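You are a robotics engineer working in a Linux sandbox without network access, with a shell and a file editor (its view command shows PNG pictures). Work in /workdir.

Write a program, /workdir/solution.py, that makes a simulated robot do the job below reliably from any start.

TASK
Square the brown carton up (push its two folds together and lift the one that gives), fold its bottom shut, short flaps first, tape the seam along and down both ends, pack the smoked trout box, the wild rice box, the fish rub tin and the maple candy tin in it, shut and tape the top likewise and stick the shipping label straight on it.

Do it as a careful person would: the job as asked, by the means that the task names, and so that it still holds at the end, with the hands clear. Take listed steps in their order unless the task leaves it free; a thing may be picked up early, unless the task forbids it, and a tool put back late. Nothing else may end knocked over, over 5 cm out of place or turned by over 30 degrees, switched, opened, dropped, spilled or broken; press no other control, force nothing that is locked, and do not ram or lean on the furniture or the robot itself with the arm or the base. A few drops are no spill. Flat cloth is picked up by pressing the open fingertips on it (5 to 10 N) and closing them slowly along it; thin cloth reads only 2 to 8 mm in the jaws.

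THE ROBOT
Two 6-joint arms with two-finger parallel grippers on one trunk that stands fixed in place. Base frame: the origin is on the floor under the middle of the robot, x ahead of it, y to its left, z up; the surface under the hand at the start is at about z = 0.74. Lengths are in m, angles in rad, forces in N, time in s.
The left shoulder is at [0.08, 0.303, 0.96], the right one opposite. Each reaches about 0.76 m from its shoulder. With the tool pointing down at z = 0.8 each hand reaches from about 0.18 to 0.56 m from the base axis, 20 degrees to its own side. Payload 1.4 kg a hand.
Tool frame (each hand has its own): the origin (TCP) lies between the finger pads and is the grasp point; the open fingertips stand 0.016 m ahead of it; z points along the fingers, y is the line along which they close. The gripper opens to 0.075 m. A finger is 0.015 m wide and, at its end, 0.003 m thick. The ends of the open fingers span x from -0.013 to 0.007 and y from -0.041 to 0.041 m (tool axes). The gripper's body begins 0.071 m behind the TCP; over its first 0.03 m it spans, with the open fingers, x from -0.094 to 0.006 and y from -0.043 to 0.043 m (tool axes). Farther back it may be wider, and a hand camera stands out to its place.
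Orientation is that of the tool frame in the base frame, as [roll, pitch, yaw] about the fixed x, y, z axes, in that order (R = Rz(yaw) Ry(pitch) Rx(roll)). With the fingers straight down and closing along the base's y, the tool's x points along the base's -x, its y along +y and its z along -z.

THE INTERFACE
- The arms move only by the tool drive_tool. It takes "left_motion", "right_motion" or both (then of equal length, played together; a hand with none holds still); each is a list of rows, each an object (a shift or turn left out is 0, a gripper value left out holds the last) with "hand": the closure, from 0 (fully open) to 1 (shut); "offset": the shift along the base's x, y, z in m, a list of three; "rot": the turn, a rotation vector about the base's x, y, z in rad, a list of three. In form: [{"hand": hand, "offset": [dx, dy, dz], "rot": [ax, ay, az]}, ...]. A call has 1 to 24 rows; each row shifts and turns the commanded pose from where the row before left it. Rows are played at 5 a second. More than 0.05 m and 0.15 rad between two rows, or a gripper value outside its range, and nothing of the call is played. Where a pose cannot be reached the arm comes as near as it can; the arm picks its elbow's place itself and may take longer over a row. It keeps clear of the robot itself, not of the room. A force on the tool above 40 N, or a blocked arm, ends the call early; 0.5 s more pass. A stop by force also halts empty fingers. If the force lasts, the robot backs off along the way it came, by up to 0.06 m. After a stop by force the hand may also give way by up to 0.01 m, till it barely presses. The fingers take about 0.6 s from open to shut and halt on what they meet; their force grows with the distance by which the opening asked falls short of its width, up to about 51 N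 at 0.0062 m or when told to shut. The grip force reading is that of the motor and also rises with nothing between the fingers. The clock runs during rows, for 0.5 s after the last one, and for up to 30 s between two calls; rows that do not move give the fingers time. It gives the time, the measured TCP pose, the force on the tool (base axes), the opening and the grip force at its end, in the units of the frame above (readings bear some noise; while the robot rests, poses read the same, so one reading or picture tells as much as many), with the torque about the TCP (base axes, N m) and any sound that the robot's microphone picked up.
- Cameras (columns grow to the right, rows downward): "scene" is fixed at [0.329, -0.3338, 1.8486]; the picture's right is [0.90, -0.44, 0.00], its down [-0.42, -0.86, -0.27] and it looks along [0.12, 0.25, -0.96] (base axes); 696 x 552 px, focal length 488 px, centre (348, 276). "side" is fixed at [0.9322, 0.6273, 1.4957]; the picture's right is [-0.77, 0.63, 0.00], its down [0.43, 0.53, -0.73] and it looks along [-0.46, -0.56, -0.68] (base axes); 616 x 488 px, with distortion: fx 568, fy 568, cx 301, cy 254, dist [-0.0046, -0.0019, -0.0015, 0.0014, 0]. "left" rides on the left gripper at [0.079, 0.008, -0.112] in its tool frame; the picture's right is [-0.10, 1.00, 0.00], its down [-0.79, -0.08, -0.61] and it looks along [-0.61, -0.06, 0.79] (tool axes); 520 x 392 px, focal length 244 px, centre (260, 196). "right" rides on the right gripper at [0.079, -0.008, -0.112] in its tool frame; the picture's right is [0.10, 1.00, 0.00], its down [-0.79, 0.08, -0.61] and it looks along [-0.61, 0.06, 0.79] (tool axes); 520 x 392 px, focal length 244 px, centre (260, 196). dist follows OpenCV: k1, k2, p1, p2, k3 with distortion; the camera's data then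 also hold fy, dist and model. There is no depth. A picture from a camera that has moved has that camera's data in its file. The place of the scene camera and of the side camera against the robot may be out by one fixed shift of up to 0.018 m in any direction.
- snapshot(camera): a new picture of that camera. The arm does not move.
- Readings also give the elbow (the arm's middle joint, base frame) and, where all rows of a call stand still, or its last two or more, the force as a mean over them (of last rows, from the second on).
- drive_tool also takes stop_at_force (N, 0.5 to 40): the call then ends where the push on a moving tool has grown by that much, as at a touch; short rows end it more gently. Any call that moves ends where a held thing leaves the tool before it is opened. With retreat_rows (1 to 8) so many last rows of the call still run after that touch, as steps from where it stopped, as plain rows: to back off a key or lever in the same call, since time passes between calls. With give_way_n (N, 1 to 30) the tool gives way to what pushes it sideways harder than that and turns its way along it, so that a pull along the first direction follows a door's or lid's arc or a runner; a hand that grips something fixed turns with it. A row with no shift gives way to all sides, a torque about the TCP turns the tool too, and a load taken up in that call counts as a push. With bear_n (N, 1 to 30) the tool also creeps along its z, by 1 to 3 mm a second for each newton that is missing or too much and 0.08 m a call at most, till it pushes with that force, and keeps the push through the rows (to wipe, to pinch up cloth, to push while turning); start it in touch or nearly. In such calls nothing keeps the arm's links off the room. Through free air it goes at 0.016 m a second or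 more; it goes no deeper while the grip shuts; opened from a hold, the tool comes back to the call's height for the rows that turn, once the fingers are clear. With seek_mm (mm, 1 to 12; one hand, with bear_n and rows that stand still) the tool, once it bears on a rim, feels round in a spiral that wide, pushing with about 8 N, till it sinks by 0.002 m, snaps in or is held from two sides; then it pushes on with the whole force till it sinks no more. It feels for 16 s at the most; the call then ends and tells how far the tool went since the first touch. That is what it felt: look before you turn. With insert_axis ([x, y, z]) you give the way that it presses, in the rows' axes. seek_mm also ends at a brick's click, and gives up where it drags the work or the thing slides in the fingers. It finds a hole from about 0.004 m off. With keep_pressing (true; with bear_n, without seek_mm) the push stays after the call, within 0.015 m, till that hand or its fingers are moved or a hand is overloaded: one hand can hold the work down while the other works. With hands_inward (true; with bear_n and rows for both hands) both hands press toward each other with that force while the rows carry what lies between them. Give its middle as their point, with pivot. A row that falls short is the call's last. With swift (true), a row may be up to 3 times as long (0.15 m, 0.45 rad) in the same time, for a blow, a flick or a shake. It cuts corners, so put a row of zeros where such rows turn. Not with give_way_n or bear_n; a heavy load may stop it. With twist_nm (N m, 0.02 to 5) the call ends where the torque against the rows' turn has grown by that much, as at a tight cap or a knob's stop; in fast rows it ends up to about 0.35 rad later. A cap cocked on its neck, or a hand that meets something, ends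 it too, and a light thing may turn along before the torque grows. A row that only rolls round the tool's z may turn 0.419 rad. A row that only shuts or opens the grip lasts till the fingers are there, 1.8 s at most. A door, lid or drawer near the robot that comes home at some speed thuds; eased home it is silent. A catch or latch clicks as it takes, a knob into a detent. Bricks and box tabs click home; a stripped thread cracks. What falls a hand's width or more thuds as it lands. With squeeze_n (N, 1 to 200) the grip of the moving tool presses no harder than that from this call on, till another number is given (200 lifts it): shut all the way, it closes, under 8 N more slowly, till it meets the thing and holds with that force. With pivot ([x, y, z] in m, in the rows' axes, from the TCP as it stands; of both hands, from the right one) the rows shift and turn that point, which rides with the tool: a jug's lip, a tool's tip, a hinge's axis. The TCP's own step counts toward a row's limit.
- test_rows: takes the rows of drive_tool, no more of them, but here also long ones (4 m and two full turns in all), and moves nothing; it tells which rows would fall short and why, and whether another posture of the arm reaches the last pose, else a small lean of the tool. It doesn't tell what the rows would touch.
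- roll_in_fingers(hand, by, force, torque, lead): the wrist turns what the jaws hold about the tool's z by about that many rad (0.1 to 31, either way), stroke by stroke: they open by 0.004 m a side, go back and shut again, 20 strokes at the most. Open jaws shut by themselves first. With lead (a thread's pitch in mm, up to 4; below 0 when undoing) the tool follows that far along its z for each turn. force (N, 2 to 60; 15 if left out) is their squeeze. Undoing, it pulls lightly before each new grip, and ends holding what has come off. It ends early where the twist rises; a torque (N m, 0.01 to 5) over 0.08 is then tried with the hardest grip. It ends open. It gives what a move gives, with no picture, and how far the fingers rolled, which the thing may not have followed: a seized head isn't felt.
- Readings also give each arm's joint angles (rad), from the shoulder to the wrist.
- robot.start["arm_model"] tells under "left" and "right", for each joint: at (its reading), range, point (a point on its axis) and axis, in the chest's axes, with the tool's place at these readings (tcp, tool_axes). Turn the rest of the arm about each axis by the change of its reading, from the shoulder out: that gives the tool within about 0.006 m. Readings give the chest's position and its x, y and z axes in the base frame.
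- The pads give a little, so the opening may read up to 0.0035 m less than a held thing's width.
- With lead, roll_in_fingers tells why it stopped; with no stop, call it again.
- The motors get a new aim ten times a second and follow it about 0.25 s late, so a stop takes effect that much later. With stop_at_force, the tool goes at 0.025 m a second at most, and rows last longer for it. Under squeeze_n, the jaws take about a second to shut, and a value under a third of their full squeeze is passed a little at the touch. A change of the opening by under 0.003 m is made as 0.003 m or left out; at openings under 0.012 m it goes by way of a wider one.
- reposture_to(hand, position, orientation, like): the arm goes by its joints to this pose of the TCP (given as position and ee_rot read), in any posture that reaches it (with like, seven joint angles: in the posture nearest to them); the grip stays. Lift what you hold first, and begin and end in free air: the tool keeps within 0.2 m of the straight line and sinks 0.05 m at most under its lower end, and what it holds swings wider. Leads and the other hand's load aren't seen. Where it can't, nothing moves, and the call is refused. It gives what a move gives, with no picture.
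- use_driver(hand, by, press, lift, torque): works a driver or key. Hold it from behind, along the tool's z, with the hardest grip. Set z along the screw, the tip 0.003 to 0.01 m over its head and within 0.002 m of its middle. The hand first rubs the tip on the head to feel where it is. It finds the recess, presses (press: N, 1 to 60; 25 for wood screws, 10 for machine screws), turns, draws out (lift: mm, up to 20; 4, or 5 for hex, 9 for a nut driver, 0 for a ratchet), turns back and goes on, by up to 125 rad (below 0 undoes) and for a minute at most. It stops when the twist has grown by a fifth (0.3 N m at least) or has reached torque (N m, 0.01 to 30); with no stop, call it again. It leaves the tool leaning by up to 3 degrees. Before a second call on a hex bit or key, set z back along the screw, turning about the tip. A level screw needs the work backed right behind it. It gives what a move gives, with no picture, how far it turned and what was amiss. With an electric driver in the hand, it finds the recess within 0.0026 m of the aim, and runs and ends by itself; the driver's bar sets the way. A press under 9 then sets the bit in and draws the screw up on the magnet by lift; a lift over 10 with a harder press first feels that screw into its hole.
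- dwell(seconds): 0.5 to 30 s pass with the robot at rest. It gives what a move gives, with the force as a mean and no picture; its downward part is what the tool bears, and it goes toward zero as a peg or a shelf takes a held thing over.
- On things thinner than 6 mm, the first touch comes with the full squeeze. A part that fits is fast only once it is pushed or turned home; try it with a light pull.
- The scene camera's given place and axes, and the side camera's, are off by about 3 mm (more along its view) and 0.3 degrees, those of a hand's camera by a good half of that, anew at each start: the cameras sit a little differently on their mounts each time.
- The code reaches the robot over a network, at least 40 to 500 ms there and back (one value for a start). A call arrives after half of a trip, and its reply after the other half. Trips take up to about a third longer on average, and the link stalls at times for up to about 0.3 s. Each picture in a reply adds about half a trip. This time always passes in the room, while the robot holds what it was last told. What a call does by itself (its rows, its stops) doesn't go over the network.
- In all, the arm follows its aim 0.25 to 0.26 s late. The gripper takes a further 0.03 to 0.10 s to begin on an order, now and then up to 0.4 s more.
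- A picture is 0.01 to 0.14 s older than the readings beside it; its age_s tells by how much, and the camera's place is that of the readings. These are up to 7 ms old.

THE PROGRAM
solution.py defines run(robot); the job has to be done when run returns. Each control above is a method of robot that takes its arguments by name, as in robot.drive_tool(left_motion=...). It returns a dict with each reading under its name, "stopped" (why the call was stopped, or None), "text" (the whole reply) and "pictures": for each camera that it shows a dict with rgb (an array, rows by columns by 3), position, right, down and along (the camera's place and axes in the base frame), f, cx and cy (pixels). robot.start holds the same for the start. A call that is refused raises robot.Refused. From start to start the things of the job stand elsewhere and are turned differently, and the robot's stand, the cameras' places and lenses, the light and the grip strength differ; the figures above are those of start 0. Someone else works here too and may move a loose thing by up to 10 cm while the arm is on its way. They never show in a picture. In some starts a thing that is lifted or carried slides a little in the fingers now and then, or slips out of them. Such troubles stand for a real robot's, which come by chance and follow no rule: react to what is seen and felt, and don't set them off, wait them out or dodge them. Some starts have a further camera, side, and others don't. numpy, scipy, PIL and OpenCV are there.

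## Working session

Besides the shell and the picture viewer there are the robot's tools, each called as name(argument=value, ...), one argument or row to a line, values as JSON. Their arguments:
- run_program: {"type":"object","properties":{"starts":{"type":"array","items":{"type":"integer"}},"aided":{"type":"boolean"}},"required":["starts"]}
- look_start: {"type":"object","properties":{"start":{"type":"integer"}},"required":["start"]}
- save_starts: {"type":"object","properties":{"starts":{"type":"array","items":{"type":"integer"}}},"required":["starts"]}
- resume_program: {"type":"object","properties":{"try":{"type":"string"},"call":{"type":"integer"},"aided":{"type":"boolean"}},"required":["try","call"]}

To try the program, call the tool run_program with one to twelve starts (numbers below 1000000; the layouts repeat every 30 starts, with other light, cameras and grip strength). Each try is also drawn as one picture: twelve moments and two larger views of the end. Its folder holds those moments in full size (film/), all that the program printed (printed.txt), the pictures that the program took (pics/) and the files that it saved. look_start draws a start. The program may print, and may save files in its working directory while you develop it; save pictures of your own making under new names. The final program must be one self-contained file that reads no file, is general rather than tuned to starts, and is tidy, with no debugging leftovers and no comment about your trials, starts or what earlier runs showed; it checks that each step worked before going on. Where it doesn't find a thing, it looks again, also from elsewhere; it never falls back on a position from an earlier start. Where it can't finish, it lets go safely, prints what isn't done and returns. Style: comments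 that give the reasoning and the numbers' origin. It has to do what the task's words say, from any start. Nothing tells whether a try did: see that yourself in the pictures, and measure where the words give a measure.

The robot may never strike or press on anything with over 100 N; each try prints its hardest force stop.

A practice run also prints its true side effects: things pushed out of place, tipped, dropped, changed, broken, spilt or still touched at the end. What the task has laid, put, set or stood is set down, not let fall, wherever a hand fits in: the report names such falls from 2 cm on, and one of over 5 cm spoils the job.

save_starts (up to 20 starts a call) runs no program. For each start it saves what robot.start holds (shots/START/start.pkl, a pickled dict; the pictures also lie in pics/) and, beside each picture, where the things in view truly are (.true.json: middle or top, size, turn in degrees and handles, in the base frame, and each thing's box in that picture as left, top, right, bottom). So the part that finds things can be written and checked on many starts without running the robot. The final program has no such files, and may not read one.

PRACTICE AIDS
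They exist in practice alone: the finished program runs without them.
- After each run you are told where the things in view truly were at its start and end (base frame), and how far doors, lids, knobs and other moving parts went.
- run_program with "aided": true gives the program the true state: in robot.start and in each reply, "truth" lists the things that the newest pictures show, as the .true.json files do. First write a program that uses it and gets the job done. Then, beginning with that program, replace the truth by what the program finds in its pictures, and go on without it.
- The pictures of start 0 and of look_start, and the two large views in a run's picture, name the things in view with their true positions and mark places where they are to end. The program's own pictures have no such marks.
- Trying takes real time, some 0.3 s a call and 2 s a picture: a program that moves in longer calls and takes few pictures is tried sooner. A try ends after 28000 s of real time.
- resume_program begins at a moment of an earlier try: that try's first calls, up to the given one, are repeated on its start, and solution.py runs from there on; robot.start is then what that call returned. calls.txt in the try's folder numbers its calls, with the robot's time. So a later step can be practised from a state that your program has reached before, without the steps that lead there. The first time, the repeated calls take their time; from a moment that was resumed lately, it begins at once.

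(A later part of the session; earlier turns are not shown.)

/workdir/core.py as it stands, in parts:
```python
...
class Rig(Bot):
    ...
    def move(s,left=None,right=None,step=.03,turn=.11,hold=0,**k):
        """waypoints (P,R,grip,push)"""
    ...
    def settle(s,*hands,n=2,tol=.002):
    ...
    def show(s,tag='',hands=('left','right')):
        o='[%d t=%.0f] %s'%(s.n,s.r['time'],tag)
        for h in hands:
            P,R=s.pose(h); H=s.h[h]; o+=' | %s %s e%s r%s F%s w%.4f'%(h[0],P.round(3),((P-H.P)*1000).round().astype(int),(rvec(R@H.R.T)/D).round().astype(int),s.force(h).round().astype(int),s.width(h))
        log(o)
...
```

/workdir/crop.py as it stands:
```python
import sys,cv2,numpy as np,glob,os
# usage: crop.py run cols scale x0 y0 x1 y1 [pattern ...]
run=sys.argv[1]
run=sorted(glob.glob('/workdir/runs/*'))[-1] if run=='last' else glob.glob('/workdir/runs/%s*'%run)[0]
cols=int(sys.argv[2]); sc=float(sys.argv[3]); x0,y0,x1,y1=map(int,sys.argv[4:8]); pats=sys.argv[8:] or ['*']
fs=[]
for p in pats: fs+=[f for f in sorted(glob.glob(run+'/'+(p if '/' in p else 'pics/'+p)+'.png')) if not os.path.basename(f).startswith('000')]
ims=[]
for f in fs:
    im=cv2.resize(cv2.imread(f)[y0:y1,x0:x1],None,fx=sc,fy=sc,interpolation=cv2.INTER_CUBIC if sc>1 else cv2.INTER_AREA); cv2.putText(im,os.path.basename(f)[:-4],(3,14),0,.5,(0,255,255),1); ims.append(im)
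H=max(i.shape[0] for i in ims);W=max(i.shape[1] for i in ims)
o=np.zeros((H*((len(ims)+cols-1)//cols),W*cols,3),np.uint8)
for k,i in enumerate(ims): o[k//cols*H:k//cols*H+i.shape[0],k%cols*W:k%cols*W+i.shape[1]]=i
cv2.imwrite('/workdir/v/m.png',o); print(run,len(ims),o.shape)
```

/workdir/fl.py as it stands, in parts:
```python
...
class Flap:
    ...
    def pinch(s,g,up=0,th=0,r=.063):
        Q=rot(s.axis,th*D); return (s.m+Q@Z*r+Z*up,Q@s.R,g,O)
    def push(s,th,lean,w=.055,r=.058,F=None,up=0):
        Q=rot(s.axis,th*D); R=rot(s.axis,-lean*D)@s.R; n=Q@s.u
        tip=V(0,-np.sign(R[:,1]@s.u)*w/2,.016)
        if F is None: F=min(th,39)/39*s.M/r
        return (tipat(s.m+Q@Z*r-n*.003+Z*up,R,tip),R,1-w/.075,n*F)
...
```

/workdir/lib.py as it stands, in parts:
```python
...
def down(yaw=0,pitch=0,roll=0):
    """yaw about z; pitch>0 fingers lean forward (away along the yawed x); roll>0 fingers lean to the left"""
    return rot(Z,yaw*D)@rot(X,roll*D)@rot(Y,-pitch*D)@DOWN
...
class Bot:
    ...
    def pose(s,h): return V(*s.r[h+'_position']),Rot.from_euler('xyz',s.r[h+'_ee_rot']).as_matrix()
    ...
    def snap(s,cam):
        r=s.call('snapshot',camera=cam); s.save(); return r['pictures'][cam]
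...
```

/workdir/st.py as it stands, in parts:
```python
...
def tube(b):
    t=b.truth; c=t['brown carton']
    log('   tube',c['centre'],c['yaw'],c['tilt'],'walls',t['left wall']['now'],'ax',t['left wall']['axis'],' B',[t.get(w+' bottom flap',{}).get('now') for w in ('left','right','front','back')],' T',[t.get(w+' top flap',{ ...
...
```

```bash
cd /workdir && cat > l <<'E'
#!/bin/bash
./last ${1:-240} | sed 's/ax \[[^]]*\]//; s/  T \[.*//' | awk '/^   tube/{printf " ##%s", substr($0,8); next}{printf "\n%s",$0}END{print ""}'
E
chmod +x l; ./l; python3 crop.py last 3 1.2 100 60 500 420 '*side'
```

```text
/workdir/runs/044_start0 ## [0.338, 0.04, 0.872] -89.0 90 walls 87.9   B [94.1, 93.8, -2.4, 0.2]
[79 t=145] moved | l [ 0.367 -0.004  0.986] e[ 0 -1  1] r[0 0 0] F[1 0 1] w0.0026 | r [ 0.404 -0.221  1.034] e[ 4 -1  4] r[-1  0 -1] F[2 0 2] w0.0548 ## [0.379, -0.059, 0.873] -75.0 90 walls 87.6   B [94.1, 93.8, -1.8, 0.2]
[ 0.459  -0.041   0.9235] 15.030430523433267
[82 t=150] far | l [ 0.366 -0.004  0.985] e[ 0 -1  1] r[0 0 0] F[0 1 0] w0.0026 | r [ 0.539 -0.089  0.98 ] e[5 1 1] r[ 0 -1  0] F[7 2 2] w0.0548 ## [0.379, -0.059, 0.873] -75.0 90 walls 87.6   B [94.1, 93.8, -1.7, -0.7]
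[83 t=152] 8 | l [ 0.368 -0.003  0.985] e[1 0 0] r[0 0 0] F[-3  1  1] w0.0026 | r [ 0.516 -0.097  0.98 ] e[-3 -3 -5] r[-1  2 -1] F[8 2 4] w0.0551 ## [0.376, -0.06, 0.872] -76.0 90 walls 87.8   B [94.1, 93.8, -0.4, 10.9]
[84 t=153] 15 | l [ 0.368 -0.004  0.985] e[ 1 -1  0] r[0 0 0] F[-5  0  0] w0.0029 | r [ 0.5   -0.102  0.976] e[-11  -6  -9] r[-1  4 -1] F[4 1 2] w0.0554 ## [0.374, -0.061, 0.871] -77.0 90 walls 88.6   B [94.1, 93.8, -0.6, 19.2]
[85 t=154] 22 | l [ 0.368 -0.004  0.985] e[ 1 -1  0] r[0 0 0] F[-4  0  1] w0.0029 | r [ 0.49  -0.104  0.972] e[-14  -6 -11] r[-2  4 -1] F[5 1 3] w0.0554 ## [0.373, -0.061, 0.871] -77.0 90 walls 88.7   B [94.1, 93.8, -0.8, 26.4]
[86 t=155] 30 | l [ 0.367 -0.004  0.984] e[ 0 -2  0] r[0 0 0] F[-5  1  0] w0.0029 | r [ 0.488 -0.105  0.971] e[-9 -5 -9] r[-1  3 -1] F[8 1 4] w0.0554 ## [0.373, -0.062, 0.871] -77.0 90 walls 88.7   B [94.1, 93.8, -0.7, 28.3]
[87 t=156] 45 | l [ 0.364 -0.006  0.984] e[-3 -3  0] r[ 0  1 -1] F[-4  3  1] w0.0026 | r [ 0.483 -0.106  0.972] e[-1 -3 -2] r[-1  1 -1] F[ 0 -1  3] w0.0554 ## [0.37, -0.062, 0.871] -77.0 90 walls 88.7   B [94.1, 93.8, -0.2, 29.6]
[88 t=158] 60 | l [ 0.361 -0.007  0.984] e[-6 -4  0] r[ 0  1 -1] F[-1  1  1] w0.0026 | r [ 0.485 -0.107  0.97 ] e[10 -1  5] r[ 0 -2 -1] F[-2 -1  4] w0.0554 ## [0.368, -0.063, 0.871] -77.0 90 walls 88.7   B [94.1, 93.8, -0.1, 29.4]
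[89 t=159] 75 | l [ 0.36  -0.006  0.984] e[-7 -4  0] r[ 0  2 -1] F[-5  2  0] w0.0026 | r [ 0.49  -0.105  0.961] e[22  2  9] r[ 0 -5  0] F[0 0 5] w0.0554 ## [0.367, -0.063, 0.871] -77.0 90 walls 88.8   B [94.1, 93.7, 0.2, 27.0]
[90 t=160] 90 | l [ 0.359 -0.008  0.984] e[-8 -5  0] r[ 0  2 -1] F[-2  2  1] w0.0026 | r [ 0.498 -0.102  0.947] e[33  7 11] r[ 1 -8  0] F[5 2 6] w0.0554 ## [0.366, -0.064, 0.871] -77.0 90 walls 88.9   B [94.1, 93.7, 0.2, 22.5]Traceback (most recent call last):
  File "/workdir/crop.py", line 11, in <module>
    H=max(i.shape[0] for i in ims);W=max(i.shape[1] for i in ims)
ValueError: max() iterable argument is empty
```

```bash
cd /workdir && cat > solution.py <<'E'
import sys; sys.path.insert(0,'/workdir')
from fl import *
def moment(b,f):
    hd=f.hand; q=ik(hd,*b.pose(hd))[0]; qc=ik(hd,*b.cmd[hd])[0]
    W=np.linalg.solve(jac(hd,q).T,KP*(qc-q-FR*b.h[hd].lash)); P=b.pose(hd)[0]
    log('     F',W[:3].round(1),'M',((W[3:]+np.cross(P-f.m,W[:3]))@f.axis).round(2))
def run(robot):
  try:
    b=Rig(robot,'/workdir/runs/044_start0/state_079.pkl')
    c,h=V(.459,-.041,.9215),15
    N=Flap(c,h,'near','left',.06,45)
    F=Flap(c,h,'far','right',.06,40)
    P,R,g,_=F.pinch(0,0,20); P=P-F.u*.018
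    b.move(right=[(P-R[:,2]*.06,R,0)],step=.04); b.settle('right'); b.move(right=[(P,R,0)]); b.show('far'); tube(b)
    b.move(right=[F.pinch(1,0,20)],step=.005); b.show('pinch'); tube(b); moment(b,F)
    for th in (30,40,50,60):
        P,Q,g,_=F.pinch(1,0,th)
        b.move(right=[(P,Q,g,-Z*3)],step=.012); b.show(th); tube(b); moment(b,F)
    b.snap('side')
  except Exception:
    import traceback; log(traceback.format_exc()[-300:])
E
```

```text
(no output)
```

resume_program(
  try="044_start0",
  call=79,
  aided=true,
)

```text
start 0: the program ran to its end; ended at 158 s after 9 calls; force stops 0; side effects: post carton back bottom is still touched; post carton front bottom is still touched; picture: runs/045_start0/film.png
truly, at the start (base frame, m): brown carton middle [0.484, 0.089, 0.742], turned -100.0 degrees; smoked trout box middle [0.32, 0.256, 0.754], turned 103.0 degrees; brown carton inside top [0.441, 0.097, 0.823], turned -100.0 degrees; wild rice box middle [0.38, 0.427, 0.758], turned 137.0 degrees; fish rub tin middle [0.491, 0.428, 0.759], turned 173.0 degrees; maple candy tin middle [0.535, 0.306, 0.759], turned -6.0 degrees; shipping label middle [0.385, -0.496, 0.815], turned -65.0 degrees; brown carton back bottom flap middle [0.366, -0.052, 0.751], turned to 0.0 degrees (shut 90.0, open 0.0); brown carton back wall middle [0.456, -0.068, 0.751], turned to 178.0 degrees (shut 90.0, open 0.0); brown carton front bottom flap middle [0.395, 0.105, 0.742], turned to 0.0 degrees (shut 90.0, open 0.0); brown carton left bottom flap middle [0.404, 0.134, 0.748], turned to 0.0 degrees (shut 90.0, open 0.0); brown carton left wall middle [0.49, 0.119, 0.748], turned to 2.0 degrees (shut 90.0, open 0.0); brown carton back top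 flap middle [0.546, -0.084, 0.751], turned to 0.0 degrees (shut 90.0, open 0.0); brown carton front top flap middle [0.574, 0.073, 0.742], turned to 0.0 degrees (shut 90.0, open 0.0); brown carton left top flap middle [0.576, 0.104, 0.748], turned to 0.0 degrees (shut 90.0, open 0.0); blue tape gun middle [0.51, -0.295, 0.769], turned -8.0 degrees
truly, at the end (base frame, m): brown carton middle [0.382, -0.059, 0.871], turned -77.0 degrees; smoked trout box middle [0.32, 0.256, 0.754], turned 103.0 degrees; brown carton inside top [0.458, -0.042, 0.922], turned -77.0 degrees; wild rice box middle [0.38, 0.427, 0.758], turned 137.0 degrees; fish rub tin middle [0.491, 0.428, 0.759], turned 173.0 degrees; maple candy tin middle [0.535, 0.306, 0.759], turned -6.0 degrees; shipping label middle [0.385, -0.496, 0.815], turned -65.0 degrees; brown carton right bottom flap middle [0.476, -0.114, 0.921], turned to 93.7 degrees (shut 90.0, open 0.0); brown carton back bottom flap middle [0.505, -0.038, 0.956], turned to 53.2 degrees (shut 90.0, open 0.0); brown carton front bottom flap middle [0.375, -0.061, 0.963], turned to -0.7 degrees (shut 90.0, open 0.0); brown carton right wall middle [0.486, -0.153, 0.877], turned to 87.7 degrees (shut 90.0, open 0.0); brown carton back wall middle [0.542, -0.03, 0.884], turned to 92.3 degrees (shut 90.0, open 0.0); brown carton left bottom flap middle [0.442, 0.024, 0.922], turned to 94.1 degrees (shut 90.0, open 0.0); brown carton left wall middle [0.438, 0.065, 0.878], turned to 87.7 degrees (shut 90.0, open 0.0); brown carton right top flap middle [0.493, -0.152, 0.79], turned to -0.0 degrees (shut 90.0, open 0.0); brown carton back top flap middle [0.548, -0.028, 0.793], turned to 0.7 degrees (shut 90.0, open 0.0)
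truly, parts that move: brown carton back bottom flap turns from 90 (shut) to 0 (open) degrees: 0 at the start, -0.2 to 53.2 on the way, 53.2 at the end; brown carton back wall turns from 90 (shut) to 0 (open) degrees: 178 at the start, 92.1 to 178 on the way, 92.3 at the end; brown carton front bottom flap turns from 90 (shut) to 0 (open) degrees: 0 at the start, -2.4 to 1.9 on the way, -0.7 at the end; brown carton left bottom flap turns from 90 (shut) to 0 (open) degrees: 0 at the start, 0 to 94.1 on the way, 94.1 at the end; brown carton left wall turns from 90 (shut) to 0 (open) degrees: 2 at the start, 2 to 87.9 on the way, 87.7 at the end; brown carton back top flap turns from 90 (shut) to 0 (open) degrees: 0 at the start, 0 to 1.4 on the way, 0.7 at the end; brown carton front top flap turns from 90 (shut) to 0 (open) degrees: 0 at the start, -1 to 0 on the way, -0.6 at the end; brown carton left top flap turns from 90 (shut) to 0 (open) degrees: 0 at the start, 0 to 0 on the way, -0 at the end
```

```bash
cd /workdir && ./l; python3 crop.py last 3 1.5 100 60 500 420 '*side'
```

```text
/workdir/runs/045_start0
[82 t=150] far | l [ 0.366 -0.004  0.986] e[ 0 -1  1] r[0 0 0] F[-1  1  0] w0.0026 | r [ 0.55  -0.078  0.98 ] e[ 1  1 -1] r[0 0 0] F[5 1 3] w0.0748 ## [0.379, -0.06, 0.873] -75.0 90 walls 87.6   B [94.1, 93.8, -1.7, 0.2]
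[83 t=152] pinch | l [ 0.367 -0.004  0.984] e[ 0 -1  0] r[0 0 0] F[-1  1  1] w0.0026 | r [ 0.535 -0.08   0.978] e[ 4  3 -2] r[ 1  1 -1] F[7 0 4] w0.0026 ## [0.383, -0.058, 0.872] -74.0 87 walls 87.8   B [94.1, 93.8, 1.9, 18.5]
     F [23.9  2.6 12.7] M -8.06
[84 t=153] 30 | l [ 0.365 -0.004  0.984] e[-2 -2  0] r[0 1 0] F[-2  1  2] w0.0026 | r [ 0.525 -0.084  0.97 ] e[ 3  2 -6] r[ 0  1 -1] F[8 1 3] w0.0026 ## [0.38, -0.059, 0.872] -75.0 87 walls 87.9   B [94.1, 93.8, 1.8, 28.4]
     F [18.1  1.7  7.1] M -6.17
[85 t=155] 40 | l [ 0.365 -0.005  0.984] e[-2 -2  0] r[0 1 0] F[-1  2  0] w0.0026 | r [ 0.518 -0.088  0.964] e[ 5  1 -6] r[ 0  2 -1] F[5 0 4] w0.0026 ## [0.379, -0.059, 0.872] -75.0 87 walls 87.7   B [94.1, 93.8, 1.9, 37.8]
     F [5.5 0.6 1.7] M -2.18
[86 t=156] 50 | l [ 0.364 -0.005  0.984] e[-2 -2  0] r[0 1 0] F[0 0 1] w0.0026 | r [ 0.512 -0.09   0.956] e[ 6  0 -6] r[ 0  2 -1] F[5 0 3] w0.0026 ## [0.378, -0.06, 0.871] -76.0 87 walls 87.6   B [94.1, 93.8, 1.9, 48.0]
     F [4.8 1.2 1.7] M -2.04
[87 t=157] 60 | l [ 0.366 -0.005  0.984] e[-1 -2  0] r[ 1 -1 -2] F[-4  4  1] w0.0029 | r [ 0.511 -0.094  0.953] e[11 -2  0] r[ 2  5 -3] F[ 6  0 12] w0.0029 ## [0.382, -0.059, 0.871] -77.0 86 walls 87.7   B [94.1, 93.7, -0.7, 53.2]
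     F [-2.8 -0.7 -5.8] M 1.32
/workdir/runs/045_start0 1 (540, 1800, 3)
```

```bash
cd /workdir && python3 crop.py last 1 2 100 20 500 380 '*side'
```

```text
/workdir/runs/045_start0 1 (720, 800, 3)
```

View /workdir/v/m.png

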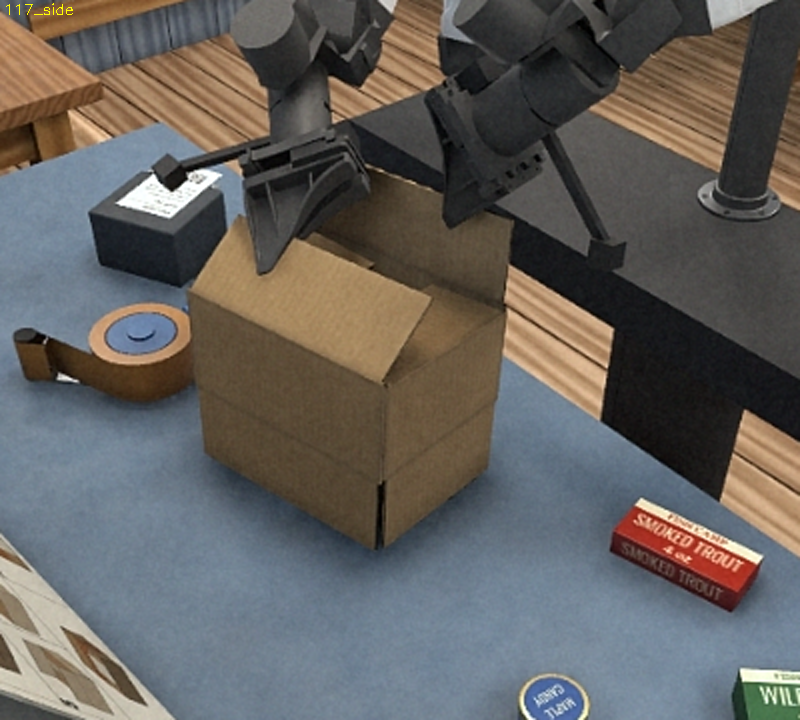

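```bash
cd /workdir && cat > solution.py <<'E'
import sys; sys.path.insert(0,'/workdir')
from fl import *
def run(robot):
  try:
    b=Rig(robot,'/workdir/runs/045_start0/state_086.pkl')
    c,h=V(.459,-.041,.9215),15
    N=Flap(c,h,'near','left',.06,45)
    F=Flap(c,h,'far','right',.06,40); F.m=F.m+hv(h+90)*.01
    def p(f,th,ln,w,r,N): 
        P,Q,g,_=f.push(th,ln,w=w,r=r,F=0); n=rot(f.axis,min(th+15,90)*D)@f.u
        return P,Q,g,n*N
    for k in ((50,-45,.01,.052,5),(53,-35,.025,.055,7),(58,-22,.04,.058,7),(70,-10,.045,.06,7),(80,-3,.045,.061,7),(90,0,.045,.062,8)):
        b.move(right=[p(F,*k)],step=.012); b.show(k[0]); tube(b)
    b.move(right=[p(F,90,0,.045,.062,8)],hold=8); tube(b)
    b.move(right=[p(F,70,-5,.045,.062,2),p(F,50,-10,.045,.064,0)],step=.015); tube(b)
    P=b.h['right'].P
    b.move(right=[(P+Z*.03-F.u*.0,rot(F.axis,20*D)@F.R,1,O),p(F,48,-15,0,.066,0)],step=.015); b.show('hop'); tube(b)
    b.move(right=[p(F,70,-10,0,.062,4),p(F,90,-5,0,.06,8)],step=.012); b.show('held'); tube(b)
    for th in (15,30,40,50):
        P,Q,g,_=N.pinch(1,0,th)
        b.move(left=[(P,Q,g,-Z*4)],step=.012); b.show(th); tube(b)
    b.snap('side')
    N.m=N.m-hv(h+90)*.011
    for k in ((50,-45,.01,.052,5),(53,-35,.025,.055,7),(58,-22,.04,.058,7),(70,-10,.042,.06,7),(80,-3,.042,.06,7),(90,0,.042,.06,12)):
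        b.move(left=[p(N,*k)],step=.012); b.show(k[0]); tube(b)
    b.snap('side')
  except Exception:
    import traceback; log(traceback.format_exc()[-300:])
E
```

```text
(no output)
```

resume_program(
  try="045_start0",
  call=86,
  aided=true,
)

```text
start 0: the program ran to its end; ended at 186 s after 22 calls; force stops 0; side effects: post carton back bottom is still touched; post carton front bottom is still touched; picture: runs/046_start0/film.png
truly, at the start (base frame, m): brown carton middle [0.484, 0.089, 0.742], turned -100.0 degrees; smoked trout box middle [0.32, 0.256, 0.754], turned 103.0 degrees; brown carton inside top [0.441, 0.097, 0.823], turned -100.0 degrees; wild rice box middle [0.38, 0.427, 0.758], turned 137.0 degrees; fish rub tin middle [0.491, 0.428, 0.759], turned 173.0 degrees; maple candy tin middle [0.535, 0.306, 0.759], turned -6.0 degrees; shipping label middle [0.385, -0.496, 0.815], turned -65.0 degrees; brown carton back bottom flap middle [0.366, -0.052, 0.751], turned to 0.0 degrees (shut 90.0, open 0.0); brown carton back wall middle [0.456, -0.068, 0.751], turned to 178.0 degrees (shut 90.0, open 0.0); brown carton front bottom flap middle [0.395, 0.105, 0.742], turned to 0.0 degrees (shut 90.0, open 0.0); brown carton left bottom flap middle [0.404, 0.134, 0.748], turned to 0.0 degrees (shut 90.0, open 0.0); brown carton left wall middle [0.49, 0.119, 0.748], turned to 2.0 degrees (shut 90.0, open 0.0); brown carton back top flap middle [0.546, -0.084, 0.751], turned to 0.0 degrees (shut 90.0, open 0.0); brown carton front top flap middle [0.574, 0.073, 0.742], turned to 0.0 degrees (shut 90.0, open 0.0); brown carton left top flap middle [0.576, 0.104, 0.748], turned to 0.0 degrees (shut 90.0, open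 0.0); blue tape gun middle [0.51, -0.295, 0.769], turned -8.0 degrees
truly, at the end (base frame, m): brown carton middle [0.38, -0.065, 0.871], turned -76.0 degrees; smoked trout box middle [0.32, 0.256, 0.754], turned 103.0 degrees; brown carton inside top [0.46, -0.046, 0.915], turned -76.0 degrees; wild rice box middle [0.38, 0.427, 0.758], turned 137.0 degrees; fish rub tin middle [0.491, 0.428, 0.759], turned 173.0 degrees; maple candy tin middle [0.535, 0.306, 0.759], turned -6.0 degrees; shipping label middle [0.385, -0.496, 0.815], turned -65.0 degrees; brown carton left bottom flap middle [0.443, 0.02, 0.914], turned to 93.9 degrees (shut 90.0, open 0.0); brown carton back bottom flap middle [0.527, -0.036, 0.958], turned to 21.3 degrees (shut 90.0, open 0.0); brown carton front bottom flap middle [0.42, -0.055, 0.921], turned to 90.4 degrees (shut 90.0, open 0.0); brown carton left wall middle [0.434, 0.06, 0.87], turned to 87.6 degrees (shut 90.0, open 0.0); brown carton right bottom flap middle [0.479, -0.118, 0.915], turned to 93.5 degrees (shut 90.0, open 0.0); brown carton back wall middle [0.541, -0.033, 0.869], turned to 92.4 degrees (shut 90.0, open 0.0); brown carton right wall middle [0.487, -0.158, 0.87], turned to 87.6 degrees (shut 90.0, open 0.0); brown carton left top flap middle [0.433, 0.06, 0.783], turned to -0.0 degrees (shut 90.0, open 0.0); brown carton front top flap middle [0.378, -0.065, 0.78], turned to -1.1 degrees (shut 90.0, open 0.0)
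truly, parts that move: brown carton back bottom flap turns from 90 (shut) to 0 (open) degrees: 0 at the start, 0 to 48 on the way, 21.3 at the end; brown carton back wall turns from 90 (shut) to 0 (open) degrees: 178 at the start, 91.3 to 178 on the way, 92.4 at the end; brown carton front bottom flap turns from 90 (shut) to 0 (open) degrees: 0 at the start, -1.8 to 90.4 on the way, 90.4 at the end; brown carton left bottom flap turns from 90 (shut) to 0 (open) degrees: 0 at the start, 0 to 94.1 on the way, 93.9 at the end; brown carton left wall turns from 90 (shut) to 0 (open) degrees: 2 at the start, 2 to 88.7 on the way, 87.6 at the end; brown carton back top flap turns from 90 (shut) to 0 (open) degrees: 0 at the start, 0 to 10.6 on the way, 10.6 at the end; brown carton front top flap turns from 90 (shut) to 0 (open) degrees: 0 at the start, -1.1 to 0.8 on the way, -1.1 at the end; brown carton left top flap turns from 90 (shut) to 0 (open) degrees: 0 at the start, 0 to 0 on the way, -0 at the end
```

```bash
cd /workdir && ./l; python3 crop.py last 2 1.6 100 20 500 380 '*side'
```

```text
/workdir/runs/046_start0
[87 t=157] 50 | l [ 0.361 -0.006  0.984] e[-6 -3 -1] r[ 0  1 -1] F[-2  2  0] w0.0026 | r [ 0.505 -0.092  0.954] e[ 1 -1 -9] r[ 0  2 -1] F[2 0 2] w0.0099 ## [0.371, -0.061, 0.871] -77.0 88 walls 88.3   B [94.1, 93.7, 1.9, 43.9]
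[88 t=158] 53 | l [ 0.359 -0.007  0.984] e[-8 -4 -1] r[ 0  2 -1] F[-3  2 -1] w0.0026 | r [ 0.496 -0.096  0.948] e[  1  -3 -12] r[-1  2 -1] F[5 0 5] w0.0252 ## [0.366, -0.063, 0.871] -77.0 90 walls 88.7   B [94.1, 93.7, 0.7, 41.3]
[89 t=160] 58 | l [ 0.358 -0.007  0.984] e[-8 -4 -1] r[ 0  2 -1] F[-2  1  1] w0.0026 | r [ 0.491 -0.099  0.951] e[ 7 -3 -8] r[-1  0 -1] F[-2  1  3] w0.0406 ## [0.365, -0.063, 0.871] -77.0 90 walls 88.7   B [94.1, 93.7, 0.7, 37.6]
[90 t=161] 70 | l [ 0.358 -0.007  0.984] e[-8 -4  0] r[ 0  2 -1] F[-2  3  0] w0.0026 | r [ 0.494 -0.099  0.953] e[18  0  0] r[-1 -4  0] F[-1  1  3] w0.0452 ## [0.366, -0.063, 0.871] -77.0 90 walls 88.7   B [94.0, 93.7, 0.6, 35.3]
[91 t=162] 80 | l [ 0.359 -0.007  0.984] e[-8 -4  0] r[ 0  2 -1] F[-2  1  0] w0.0026 | r [ 0.5   -0.098  0.949] e[27  2  2] r[ 0 -7  1] F[-2  0  3] w0.0452 ## [0.366, -0.064, 0.871] -77.0 90 walls 88.6   B [94.0, 93.7, 0.4, 32.8]
[92 t=163] 90 | l [ 0.359 -0.007  0.984] e[-8 -4  0] r[ 0  2 -1] F[-3  2  0] w0.0026 | r [ 0.505 -0.097  0.943] e[34  3  6] r[ 1 -9  1] F[-1  0  6] w0.0452 ## [0.366, -0.064, 0.871] -77.0 90 walls 88.6   B [94.0, 93.7, 0.4, 30.8] ## [0.366, -0.064, 0.871] -77.0 90 walls 88.6   B [94.0, 93.7, 0.4, 30.8] ## [0.365, -0.065, 0.872] -78.0 88 walls 88.3   B [93.9, 93.5, 2.4, 22.8]
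[95 t=170] hop | l [ 0.356 -0.012  0.986] e[-10  -9   2] r[-1  2 -1] F[-3  1 -1] w0.0026 | r [ 0.515 -0.094  0.979] e[11 -3 -1] r[ 0 -2 -1] F[-4  0 -3] w0.0029 ## [0.363, -0.071, 0.874] -76.0 89 walls 88.0   B [93.9, 93.5, 2.0, 19.3]
[96 t=172] held | l [ 0.36  -0.011  0.986] e[-6 -8  2] r[-1  1 -1] F[-3  0 -1] w0.0026 | r [ 0.52  -0.094  0.97 ] e[27  0 33] r[ 2 -9 -1] F[-3 -2 12] w0.0029 ## [0.367, -0.068, 0.874] -76.0 91 walls 87.6   B [93.9, 93.5, -1.0, 19.3]
[97 t=173] 15 | l [ 0.381 -0.006  0.983] e[-1 -6  1] r[ 0 -1 -1] F[-4  0  2] w0.0026 | r [ 0.527 -0.093  0.968] e[33  2 32] r[ 2 -9 -1] F[-2 -2 12] w0.0029 ## [0.375, -0.066, 0.871] -76.0 90 walls 87.6   B [93.9, 93.5, 11.5, 20.0]
[98 t=175] 30 | l [ 0.397 -0.003  0.98 ] e[ 1 -7  3] r[ 0 -2 -1] F[-7 -1  3] w0.0026 | r [ 0.527 -0.092  0.968] e[34  2 31] r[  2 -10  -1] F[-2 -1 12] w0.0029 ## [0.375, -0.066, 0.871] -76.0 90 walls 87.6   B [93.9, 93.5, 25.6, 20.1]
[99 t=176] 40 | l [ 0.406 -0.001  0.975] e[ 1 -8  5] r[ 0 -2  0] F[-6 -1  4] w0.0026 | r [ 0.527 -0.092  0.968] e[34  2 31] r[  2 -10  -1] F[-2  0 12] w0.0029 ## [0.375, -0.066, 0.871] -76.0 90 walls 87.6   B [93.9, 93.5, 35.3, 20.2]
[100 t=177] 50 | l [0.415 0.    0.969] e[ 2 -8  7] r[ 0 -2  0] F[-8 -4  4] w0.0029 | r [ 0.528 -0.092  0.968] e[34  2 31] r[  2 -10  -1] F[-2  0 12] w0.0029 ## [0.376, -0.066, 0.872] -76.0 90 walls 87.6   B [93.9, 93.5, 44.6, 20.2]
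[102 t=179] 50 | l [0.416 0.002 0.963] e[ 2 -8  1] r[-2 -1  0] F[ 5 -2  7] w0.0101 | r [ 0.529 -0.092  0.967] e[36  2 31] r[  2 -10  -1] F[-1 -2 12] w0.0029 ## [0.378, -0.065, 0.871] -76.0 91 walls 87.6   B [93.9, 93.5, 43.6, 20.7]
[103 t=180] 53 | l [0.42  0.004 0.958] e[-2 -7 -1] r[-1  0  0] F[-3 -1  7] w0.0258 | r [ 0.531 -0.092  0.967] e[37  3 30] r[  2 -10  -1] F[-1 -1 12] w0.0029 ## [0.38, -0.065, 0.871] -76.0 91 walls 87.6   B [93.9, 93.5, 42.1, 21.2]
[104 t=182] 58 | l [0.425 0.006 0.957] e[-9 -8 -1] r[-1  2 -1] F[ 3 -3  8] w0.0403 | r [ 0.531 -0.092  0.967] e[38  3 30] r[  2 -10  -1] F[ 0 -1 12] w0.0029 ## [0.38, -0.065, 0.871] -76.0 91 walls 87.6   B [93.9, 93.5, 42.6, 21.3]
[105 t=183] 70 | l [0.425 0.007 0.957] e[-16  -9   5] r[-2  4 -1] F[-1  0  8] w0.0435 | r [ 0.531 -0.092  0.966] e[38  3 30] r[  2 -10  -1] F[-1 -1 12] w0.0029 ## [0.38, -0.065, 0.871] -76.0 91 walls 87.6   B [93.9, 93.5, 44.5, 21.3]
[106 t=184] 80 | l [0.43  0.007 0.948] e[-14 -10   3] r[-2  3 -1] F[ 3 -1  9] w0.0435 | r [ 0.531 -0.092  0.966] e[38  3 30] r[  2 -10  -1] F[ 0  0 12] w0.0029 ## [0.38, -0.065, 0.871] -76.0 91 walls 87.6   B [93.9, 93.5, 63.9, 21.3]
[107 t=186] 90 | l [0.437 0.016 0.93 ] e[-7 -2 -6] r[0 2 0] F[ 0  0 10] w0.0432 | r [ 0.531 -0.091  0.966] e[38  3 30] r[  2 -10  -1] F[-1  0 13] w0.0029 ## [0.38, -0.065, 0.871] -76.0 91 walls 87.6   B [93.9, 93.5, 90.4, 21.3]
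/workdir/runs/046_start0 2 (576, 1280, 3)
```

```bash
cd /workdir
cat > solution.py <<'E'
import sys; sys.path.insert(0,'/workdir')
from fl import *
def run(robot):
  try:
    b=Rig(robot,'/workdir/runs/044_start0/state_082.pkl')
    c,h=V(.459,-.041,.9215),15
    N=Flap(c,h,'near','left',.06,45)
    F=Flap(c,h,'far','right',.06,25)
    for th,f in ((8,4),(15,8),(25,10),(35,10),(50,10),(70,10),(90,10)):
        P,Q,g,N_=F.push(th,np.interp(th,(0,30,80),(-30,-22,0)),r=.065,F=f,w=.05)
        b.move(right=[(P,Q,g,N_)],left=[(None,None,None,-N_*V(1,1,0)*np.interp(th,(22,60),(.9,.6)))],step=.012); b.show(th); tube(b)
        if th>=50 and b.truth['back bottom flap']['now']<35: return
    b.move(right=[F.push(90,3,w=w,r=.062,F=9) for w in (.04,.025,.012,0)],left=[(None,None,None,O)],step=.006); b.show('shut'); tube(b); b.snap('side')
    for th in (15,30,40,50):
        P,Q,g,_=N.pinch(1,0,th)
        b.move(left=[(P,Q,g,-Z*4)],step=.012); b.show(th); tube(b)
    N.m=N.m-hv(h+90)*.011
    def p(f,th,ln,w,r,N): 
        P,Q,g,_=f.push(th,ln,w=w,r=r,F=0); n=rot(f.axis,min(th+10,90)*D)@f.u
        return P,Q,g,n*N
    for k in ((50,-45,.01,.054,8),(53,-35,.025,.056,10),(60,-22,.04,.058,10),(75,-10,.042,.06,10),(90,0,.042,.06,16)):
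        b.move(left=[p(N,*k)],step=.012); b.show(k[0]); tube(b)
    b.move(right=[(None,None,None,O),(b.h['right'].P+V(0,-.03,.05),down(60,30),None),(V(.40,-.28,.98),down(0,15),0)]); b.show('away'); tube(b)
    b.snap('side'); b.snap('scene')
  except Exception:
    import traceback; log(traceback.format_exc()[-300:])
E
```

```text
(no output)
```

resume_program(
  try="044_start0",
  call=82,
  aided=true,
)

```text
start 0: the program ran to its end; ended at 183 s after 21 calls; force stops 0; side effects: post carton front bottom is still touched; picture: runs/047_start0/film.png
truly, at the start (base frame, m): brown carton middle [0.484, 0.089, 0.742], turned -100.0 degrees; smoked trout box middle [0.32, 0.256, 0.754], turned 103.0 degrees; brown carton inside top [0.441, 0.097, 0.823], turned -100.0 degrees; wild rice box middle [0.38, 0.427, 0.758], turned 137.0 degrees; fish rub tin middle [0.491, 0.428, 0.759], turned 173.0 degrees; maple candy tin middle [0.535, 0.306, 0.759], turned -6.0 degrees; shipping label middle [0.385, -0.496, 0.815], turned -65.0 degrees; brown carton back bottom flap middle [0.366, -0.052, 0.751], turned to 0.0 degrees (shut 90.0, open 0.0); brown carton back wall middle [0.456, -0.068, 0.751], turned to 178.0 degrees (shut 90.0, open 0.0); brown carton front bottom flap middle [0.395, 0.105, 0.742], turned to 0.0 degrees (shut 90.0, open 0.0); brown carton left bottom flap middle [0.404, 0.134, 0.748], turned to 0.0 degrees (shut 90.0, open 0.0); brown carton left wall middle [0.49, 0.119, 0.748], turned to 2.0 degrees (shut 90.0, open 0.0); brown carton back top flap middle [0.546, -0.084, 0.751], turned to 0.0 degrees (shut 90.0, open 0.0); brown carton front top flap middle [0.574, 0.073, 0.742], turned to 0.0 degrees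 (shut 90.0, open 0.0); brown carton left top flap middle [0.576, 0.104, 0.748], turned to 0.0 degrees (shut 90.0, open 0.0); blue tape gun middle [0.51, -0.295, 0.769], turned -8.0 degrees
truly, at the end (base frame, m): brown carton middle [0.41, -0.051, 0.871], turned -77.0 degrees; smoked trout box middle [0.32, 0.256, 0.754], turned 103.0 degrees; brown carton inside top [0.489, -0.033, 0.918], turned -77.0 degrees; wild rice box middle [0.38, 0.427, 0.758], turned 137.0 degrees; fish rub tin middle [0.491, 0.428, 0.759], turned 173.0 degrees; maple candy tin middle [0.535, 0.306, 0.759], turned -6.0 degrees; shipping label middle [0.385, -0.496, 0.815], turned -65.0 degrees; brown carton front bottom flap middle [0.411, -0.05, 0.963], turned to 4.4 degrees (shut 90.0, open 0.0); brown carton left bottom flap middle [0.473, 0.033, 0.917], turned to 93.9 degrees (shut 90.0, open 0.0); brown carton left wall middle [0.466, 0.073, 0.873], turned to 87.6 degrees (shut 90.0, open 0.0); brown carton back bottom flap middle [0.538, -0.029, 0.95], turned to 53.2 degrees (shut 90.0, open 0.0); brown carton right bottom flap middle [0.507, -0.105, 0.918], turned to 93.9 degrees (shut 90.0, open 0.0); brown carton back wall middle [0.571, -0.021, 0.876], turned to 92.4 degrees (shut 90.0, open 0.0); brown carton front top flap middle [0.411, -0.051, 0.78], turned to -2.5 degrees (shut 90.0, open 0.0); brown carton left top flap middle [0.469, 0.074, 0.786], turned to 0.1 degrees (shut 90.0, open 0.0); brown carton right wall middle [0.515, -0.145, 0.874], turned to 87.6 degrees (shut 90.0, open 0.0)
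truly, parts that move: brown carton back bottom flap turns from 90 (shut) to 0 (open) degrees: 0 at the start, -0.7 to 90.5 on the way, 53.2 at the end; brown carton back wall turns from 90 (shut) to 0 (open) degrees: 178 at the start, 91.1 to 178 on the way, 92.4 at the end; brown carton front bottom flap turns from 90 (shut) to 0 (open) degrees: 0 at the start, -5 to 41.1 on the way, 4.4 at the end; brown carton left bottom flap turns from 90 (shut) to 0 (open) degrees: 0 at the start, 0 to 94.1 on the way, 93.9 at the end; brown carton left wall turns from 90 (shut) to 0 (open) degrees: 2 at the start, 2 to 88.9 on the way, 87.6 at the end; brown carton back top flap turns from 90 (shut) to 0 (open) degrees: 0 at the start, 0 to 18 on the way, 17.2 at the end; brown carton front top flap turns from 90 (shut) to 0 (open) degrees: 0 at the start, -2.5 to 1.3 on the way, -2.5 at the end; brown carton left top flap turns from 90 (shut) to 0 (open) degrees: 0 at the start, 0 to 0.1 on the way, 0.1 at the end
```

```bash
cd /workdir && ./l; python3 crop.py last 3 1.3 100 20 550 420 '*side' '*scene'
```

```text
/workdir/runs/047_start0
[83 t=152] 8 | l [ 0.368 -0.003  0.985] e[1 0 0] r[0 0 0] F[-4  2  1] w0.0026 | r [ 0.517 -0.096  0.981] e[-3 -2 -7] r[-1  2 -1] F[7 2 1] w0.0502 ## [0.376, -0.06, 0.872] -76.0 90 walls 88.1   B [94.1, 93.8, -0.5, 11.4]
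[84 t=153] 15 | l [ 0.369 -0.004  0.985] e[ 2 -1  0] r[0 0 0] F[-5  0  0] w0.0029 | r [ 0.497 -0.102  0.976] e[-16  -6 -12] r[-2  5 -1] F[2 0 0] w0.0505 ## [0.375, -0.061, 0.871] -77.0 90 walls 88.6   B [94.1, 93.8, -0.9, 23.5]
[85 t=155] 25 | l [ 0.369 -0.004  0.985] e[ 2 -1  0] r[0 0 0] F[-2 -1  2] w0.0029 | r [ 0.484 -0.106  0.971] e[-19  -7 -14] r[-2  6 -1] F[8 1 2] w0.0505 ## [0.374, -0.061, 0.871] -77.0 90 walls 88.8   B [94.1, 93.8, -0.8, 36.1]
[86 t=156] 35 | l [ 0.367 -0.004  0.985] e[ 0 -2  0] r[ 0  0 -1] F[-2 -1  2] w0.0029 | r [ 0.474 -0.11   0.967] e[-19  -9 -14] r[-3  6 -1] F[ 4 -1  4] w0.0505 ## [0.371, -0.062, 0.871] -78.0 90 walls 88.9   B [94.1, 93.8, -0.4, 45.7]
[87 t=157] 50 | l [ 0.366 -0.004  0.984] e[-1 -2  0] r[ 0  0 -1] F[-5  1  0] w0.0029 | r [ 0.464 -0.112  0.957] e[-17  -8 -17] r[-3  5 -1] F[-1 -1  2] w0.0505 ## [0.371, -0.062, 0.871] -78.0 90 walls 88.7   B [94.1, 93.8, -0.5, 63.6]
[88 t=158] 70 | l [ 0.365 -0.005  0.984] e[-2 -2  0] r[ 0  0 -1] F[-1  0  1] w0.0029 | r [ 0.461 -0.115  0.944] e[-10  -8 -16] r[-3  3  0] F[-4 -1  3] w0.0502 ## [0.371, -0.062, 0.871] -78.0 90 walls 88.7   B [94.1, 93.8, -0.5, 83.2]
[89 t=160] 90 | l [ 0.364 -0.006  0.984] e[-2 -3  0] r[ 0  0 -1] F[-3  2  0] w0.0026 | r [ 0.466 -0.114  0.937] e[-1 -6 -2] r[-2  1  0] F[ 1 -1 10] w0.0496 ## [0.373, -0.062, 0.871] -77.0 90 walls 88.6   B [94.1, 93.8, -1.2, 90.4]
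  !! ik right -0.14772120755706863
[90 t=162] shut | l [ 0.377 -0.004  0.984] e[10 -1  0] r[ 1 -2  1] F[2 1 0] w0.0026 | r [ 0.506 -0.096  0.938] e[11  4 -1] r[ 1 -3 -1] F[-11  -2   8] w0.0000 ## [0.394, -0.057, 0.872] -73.0 90 walls 88.3   B [94.0, 94.3, -5.0, 90.5]
[92 t=164] 15 | l [0.396 0.002 0.984] e[15  2  1] r[ 1 -4  1] F[-4  1  2] w0.0026 | r [ 0.514 -0.094  0.937] e[19  7 -2] r[ 2 -5  0] F[-6 -2  8] w0.0000 ## [0.4, -0.055, 0.871] -73.0 90 walls 88.2   B [94.0, 94.3, 7.8, 90.4]
[93 t=165] 30 | l [0.412 0.006 0.981] e[16  1  5] r[ 1 -5  1] F[-4  2  5] w0.0029 | r [ 0.515 -0.093  0.937] e[20  8 -2] r[ 2 -5  0] F[-7 -1  9] w0.0000 ## [0.401, -0.055, 0.871] -73.0 90 walls 88.3   B [94.0, 94.3, 21.5, 90.4]
[94 t=167] 40 | l [0.422 0.008 0.977] e[17  2  7] r[ 1 -5  1] F[-4  2  6] w0.0029 | r [ 0.515 -0.093  0.937] e[20  8 -2] r[ 2 -5  0] F[-6 -2  8] w0.0000 ## [0.401, -0.055, 0.871] -73.0 90 walls 88.3   B [94.0, 94.3, 31.5, 90.4]
[95 t=168] 50 | l [0.43  0.01  0.972] e[18  2 10] r[ 0 -5  2] F[ 5 -2  7] w0.0029 | r [ 0.515 -0.093  0.937] e[20  8 -2] r[ 2 -5  0] F[-8 -2 10] w0.0000 ## [0.401, -0.055, 0.871] -73.0 90 walls 88.3   B [94.0, 94.3, 41.1, 90.5]
[96 t=169] 50 | l [0.431 0.012 0.95 ] e[ 16   3 -13] r[ 1 -3  1] F[2 0 7] w0.0101 | r [ 0.53  -0.088  0.935] e[35 12 -4] r[ 3 -8  0] F[ 3  1 10] w0.0000 ## [0.416, -0.051, 0.871] -72.0 91 walls 88.1   B [94.0, 94.3, 36.2, 90.4]
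[97 t=171] 53 | l [0.435 0.015 0.947] e[ 11   3 -13] r[ 2 -2  1] F[ 4 -1  8] w0.0258 | r [ 0.53  -0.088  0.935] e[35 12 -4] r[ 3 -8  0] F[-1  0  8] w0.0000 ## [0.416, -0.051, 0.871] -72.0 91 walls 87.9   B [94.0, 94.3, 30.9, 90.4]
[98 t=172] 60 | l [0.438 0.02  0.939] e[  4   5 -17] r[3 0 1] F[ 4 -2 10] w0.0403 | r [ 0.536 -0.087  0.935] e[41 14 -4] r[  3 -10   0] F[0 0 6] w0.0000 ## [0.423, -0.047, 0.871] -73.0 91 walls 87.9   B [93.9, 94.2, 19.1, 90.4]
[99 t=174] 75 | l [0.436 0.018 0.942] e[-7  1 -6] r[2 3 1] F[ 2 -1 11] w0.0435 | r [ 0.536 -0.087  0.935] e[41 14 -4] r[  3 -10   0] F[-1  0  9] w0.0000 ## [0.423, -0.047, 0.871] -73.0 91 walls 87.6   B [93.9, 94.2, 12.0, 90.4]
[100 t=176] 90 | l [0.431 0.016 0.943] e[-13  -1   7] r[0 3 1] F[ 1 -1 22] w0.0435 | r [ 0.536 -0.087  0.935] e[41 14 -4] r[  3 -10   0] F[0 0 7] w0.0000 ## [0.423, -0.047, 0.871] -73.0 91 walls 87.6   B [93.9, 94.2, 3.2, 90.4]
  !! ik right -0.14772120755706863
[101 t=182] away | l [0.422 0.014 0.944] e[-22  -4   8] r[0 5 0] F[-2  2 24] w0.0435 | r [ 0.403 -0.282  0.982] e[ 3 -2  2] r[-1  2  1] F[4 0 1] w0.0745 ## [0.41, -0.051, 0.871] -77.0 88 walls 87.6   B [93.9, 93.9, 4.4, 53.2]
/workdir/runs/047_start0 3 (520, 1755, 3)
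```

```bash
cd /workdir && cat > solution.py <<'E'
import sys; sys.path.insert(0,'/workdir')
from fl import *
def run(robot):
  try:
    b=Rig(robot,'/workdir/runs/047_start0/state_089.pkl')
    c,h=V(.455,-.043,.9215),14
    N=Flap(c,h,'near','left',.06,45)
    F=Flap(c,h,'far','right',.06,35)
    def p(f,th,ln,w,r,N): 
        P,Q,g,_=f.push(th,ln,w=w,r=r,F=0); n=rot(f.axis,min(th+5,90)*D)@f.u
        return P,Q,g,n*N
    b.move(right=[p(F,90,ln,w,.062,12) for w,ln in ((.04,0),(.025,-3),(.012,-8),(0,-15))],left=[(None,None,None,O)],step=.006); b.show('shut'); tube(b)
    for th in (15,30,45,58):
        P,Q,g,_=N.pinch(1,0,th,r=.066)
        b.move(left=[(P,Q,g,-Z*2)],step=.012); b.show(th); tube(b)
    N.m=N.m-hv(h+90)*.011
    for k in ((58,-52,.01,.056,9),(62,-38,.025,.058,11),(72,-22,.04,.06,11),(85,-8,.042,.06,11),(90,0,.042,.06,18)):
        b.move(left=[p(N,*k)],step=.012); b.show(k[0]); tube(b)
    b.move(right=[(None,None,None,O),(b.h['right'].P+V(-.02,-.03,.04),down(60,30),None),(V(.40,-.28,.98),down(0,15),0)]); b.show('away'); tube(b)
    b.snap('side'); b.snap('scene')
  except Exception:
    import traceback; log(traceback.format_exc()[-300:])
E
```

```text
(no output)
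```

resume_program(
  try="047_start0",
  call=89,
  aided=true,
)

```text
start 0: the program ran to its end; ended at 183 s after 13 calls; force stops 0; side effects: post carton back bottom is still touched; post carton front bottom is still touched; picture: runs/048_start0/film.png
truly, at the start (base frame, m): brown carton middle [0.484, 0.089, 0.742], turned -100.0 degrees; smoked trout box middle [0.32, 0.256, 0.754], turned 103.0 degrees; brown carton inside top [0.441, 0.097, 0.823], turned -100.0 degrees; wild rice box middle [0.38, 0.427, 0.758], turned 137.0 degrees; fish rub tin middle [0.491, 0.428, 0.759], turned 173.0 degrees; maple candy tin middle [0.535, 0.306, 0.759], turned -6.0 degrees; shipping label middle [0.385, -0.496, 0.815], turned -65.0 degrees; brown carton back bottom flap middle [0.366, -0.052, 0.751], turned to 0.0 degrees (shut 90.0, open 0.0); brown carton back wall middle [0.456, -0.068, 0.751], turned to 178.0 degrees (shut 90.0, open 0.0); brown carton front bottom flap middle [0.395, 0.105, 0.742], turned to 0.0 degrees (shut 90.0, open 0.0); brown carton left bottom flap middle [0.404, 0.134, 0.748], turned to 0.0 degrees (shut 90.0, open 0.0); brown carton left wall middle [0.49, 0.119, 0.748], turned to 2.0 degrees (shut 90.0, open 0.0); brown carton back top flap middle [0.546, -0.084, 0.751], turned to 0.0 degrees (shut 90.0, open 0.0); brown carton front top flap middle [0.574, 0.073, 0.742], turned to 0.0 degrees (shut 90.0, open 0.0); brown carton left top flap middle [0.576, 0.104, 0.748], turned to 0.0 degrees (shut 90.0, open 0.0); blue tape gun middle [0.51, -0.295, 0.769], turned -8.0 degrees
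truly, at the end (base frame, m): brown carton middle [0.377, -0.061, 0.871], turned -79.0 degrees; smoked trout box middle [0.32, 0.256, 0.754], turned 103.0 degrees; brown carton inside top [0.457, -0.046, 0.916], turned -79.0 degrees; wild rice box middle [0.38, 0.427, 0.758], turned 137.0 degrees; fish rub tin middle [0.491, 0.428, 0.759], turned 173.0 degrees; maple candy tin middle [0.535, 0.306, 0.759], turned -6.0 degrees; shipping label middle [0.385, -0.496, 0.815], turned -65.0 degrees; brown carton left bottom flap middle [0.444, 0.025, 0.914], turned to 96.5 degrees (shut 90.0, open 0.0); brown carton front bottom flap middle [0.417, -0.054, 0.922], turned to 90.6 degrees (shut 90.0, open 0.0); brown carton back bottom flap middle [0.497, -0.037, 0.922], turned to 90.7 degrees (shut 90.0, open 0.0); brown carton left wall middle [0.436, 0.065, 0.871], turned to 90.2 degrees (shut 90.0, open 0.0); brown carton back wall middle [0.537, -0.029, 0.871], turned to 89.8 degrees (shut 90.0, open 0.0); brown carton right bottom flap middle [0.47, -0.115, 0.914], turned to 95.8 degrees (shut 90.0, open 0.0); brown carton left top flap middle [0.436, 0.065, 0.784], turned to -0.0 degrees (shut 90.0, open 0.0); brown carton front top flap middle [0.377, -0.061, 0.78], turned to 0.9 degrees (shut 90.0, open 0.0); brown carton right wall middle [0.478, -0.155, 0.871], turned to 90.2 degrees (shut 90.0, open 0.0)
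truly, parts that move: brown carton back bottom flap turns from 90 (shut) to 0 (open) degrees: 0 at the start, -0.7 to 90.7 on the way, 90.7 at the end; brown carton back wall turns from 90 (shut) to 0 (open) degrees: 178 at the start, 89.7 to 178 on the way, 89.8 at the end; brown carton front bottom flap turns from 90 (shut) to 0 (open) degrees: 0 at the start, -2.2 to 90.6 on the way, 90.6 at the end; brown carton left bottom flap turns from 90 (shut) to 0 (open) degrees: 0 at the start, 0 to 96.6 on the way, 96.5 at the end; brown carton left wall turns from 90 (shut) to 0 (open) degrees: 2 at the start, 2 to 90.3 on the way, 90.2 at the end; brown carton back top flap turns from 90 (shut) to 0 (open) degrees: 0 at the start, 0 to 4.6 on the way, 1.9 at the end; brown carton front top flap turns from 90 (shut) to 0 (open) degrees: 0 at the start, -0.6 to 1.3 on the way, 0.9 at the end; brown carton left top flap turns from 90 (shut) to 0 (open) degrees: 0 at the start, 0 to 0 on the way, -0 at the end
```

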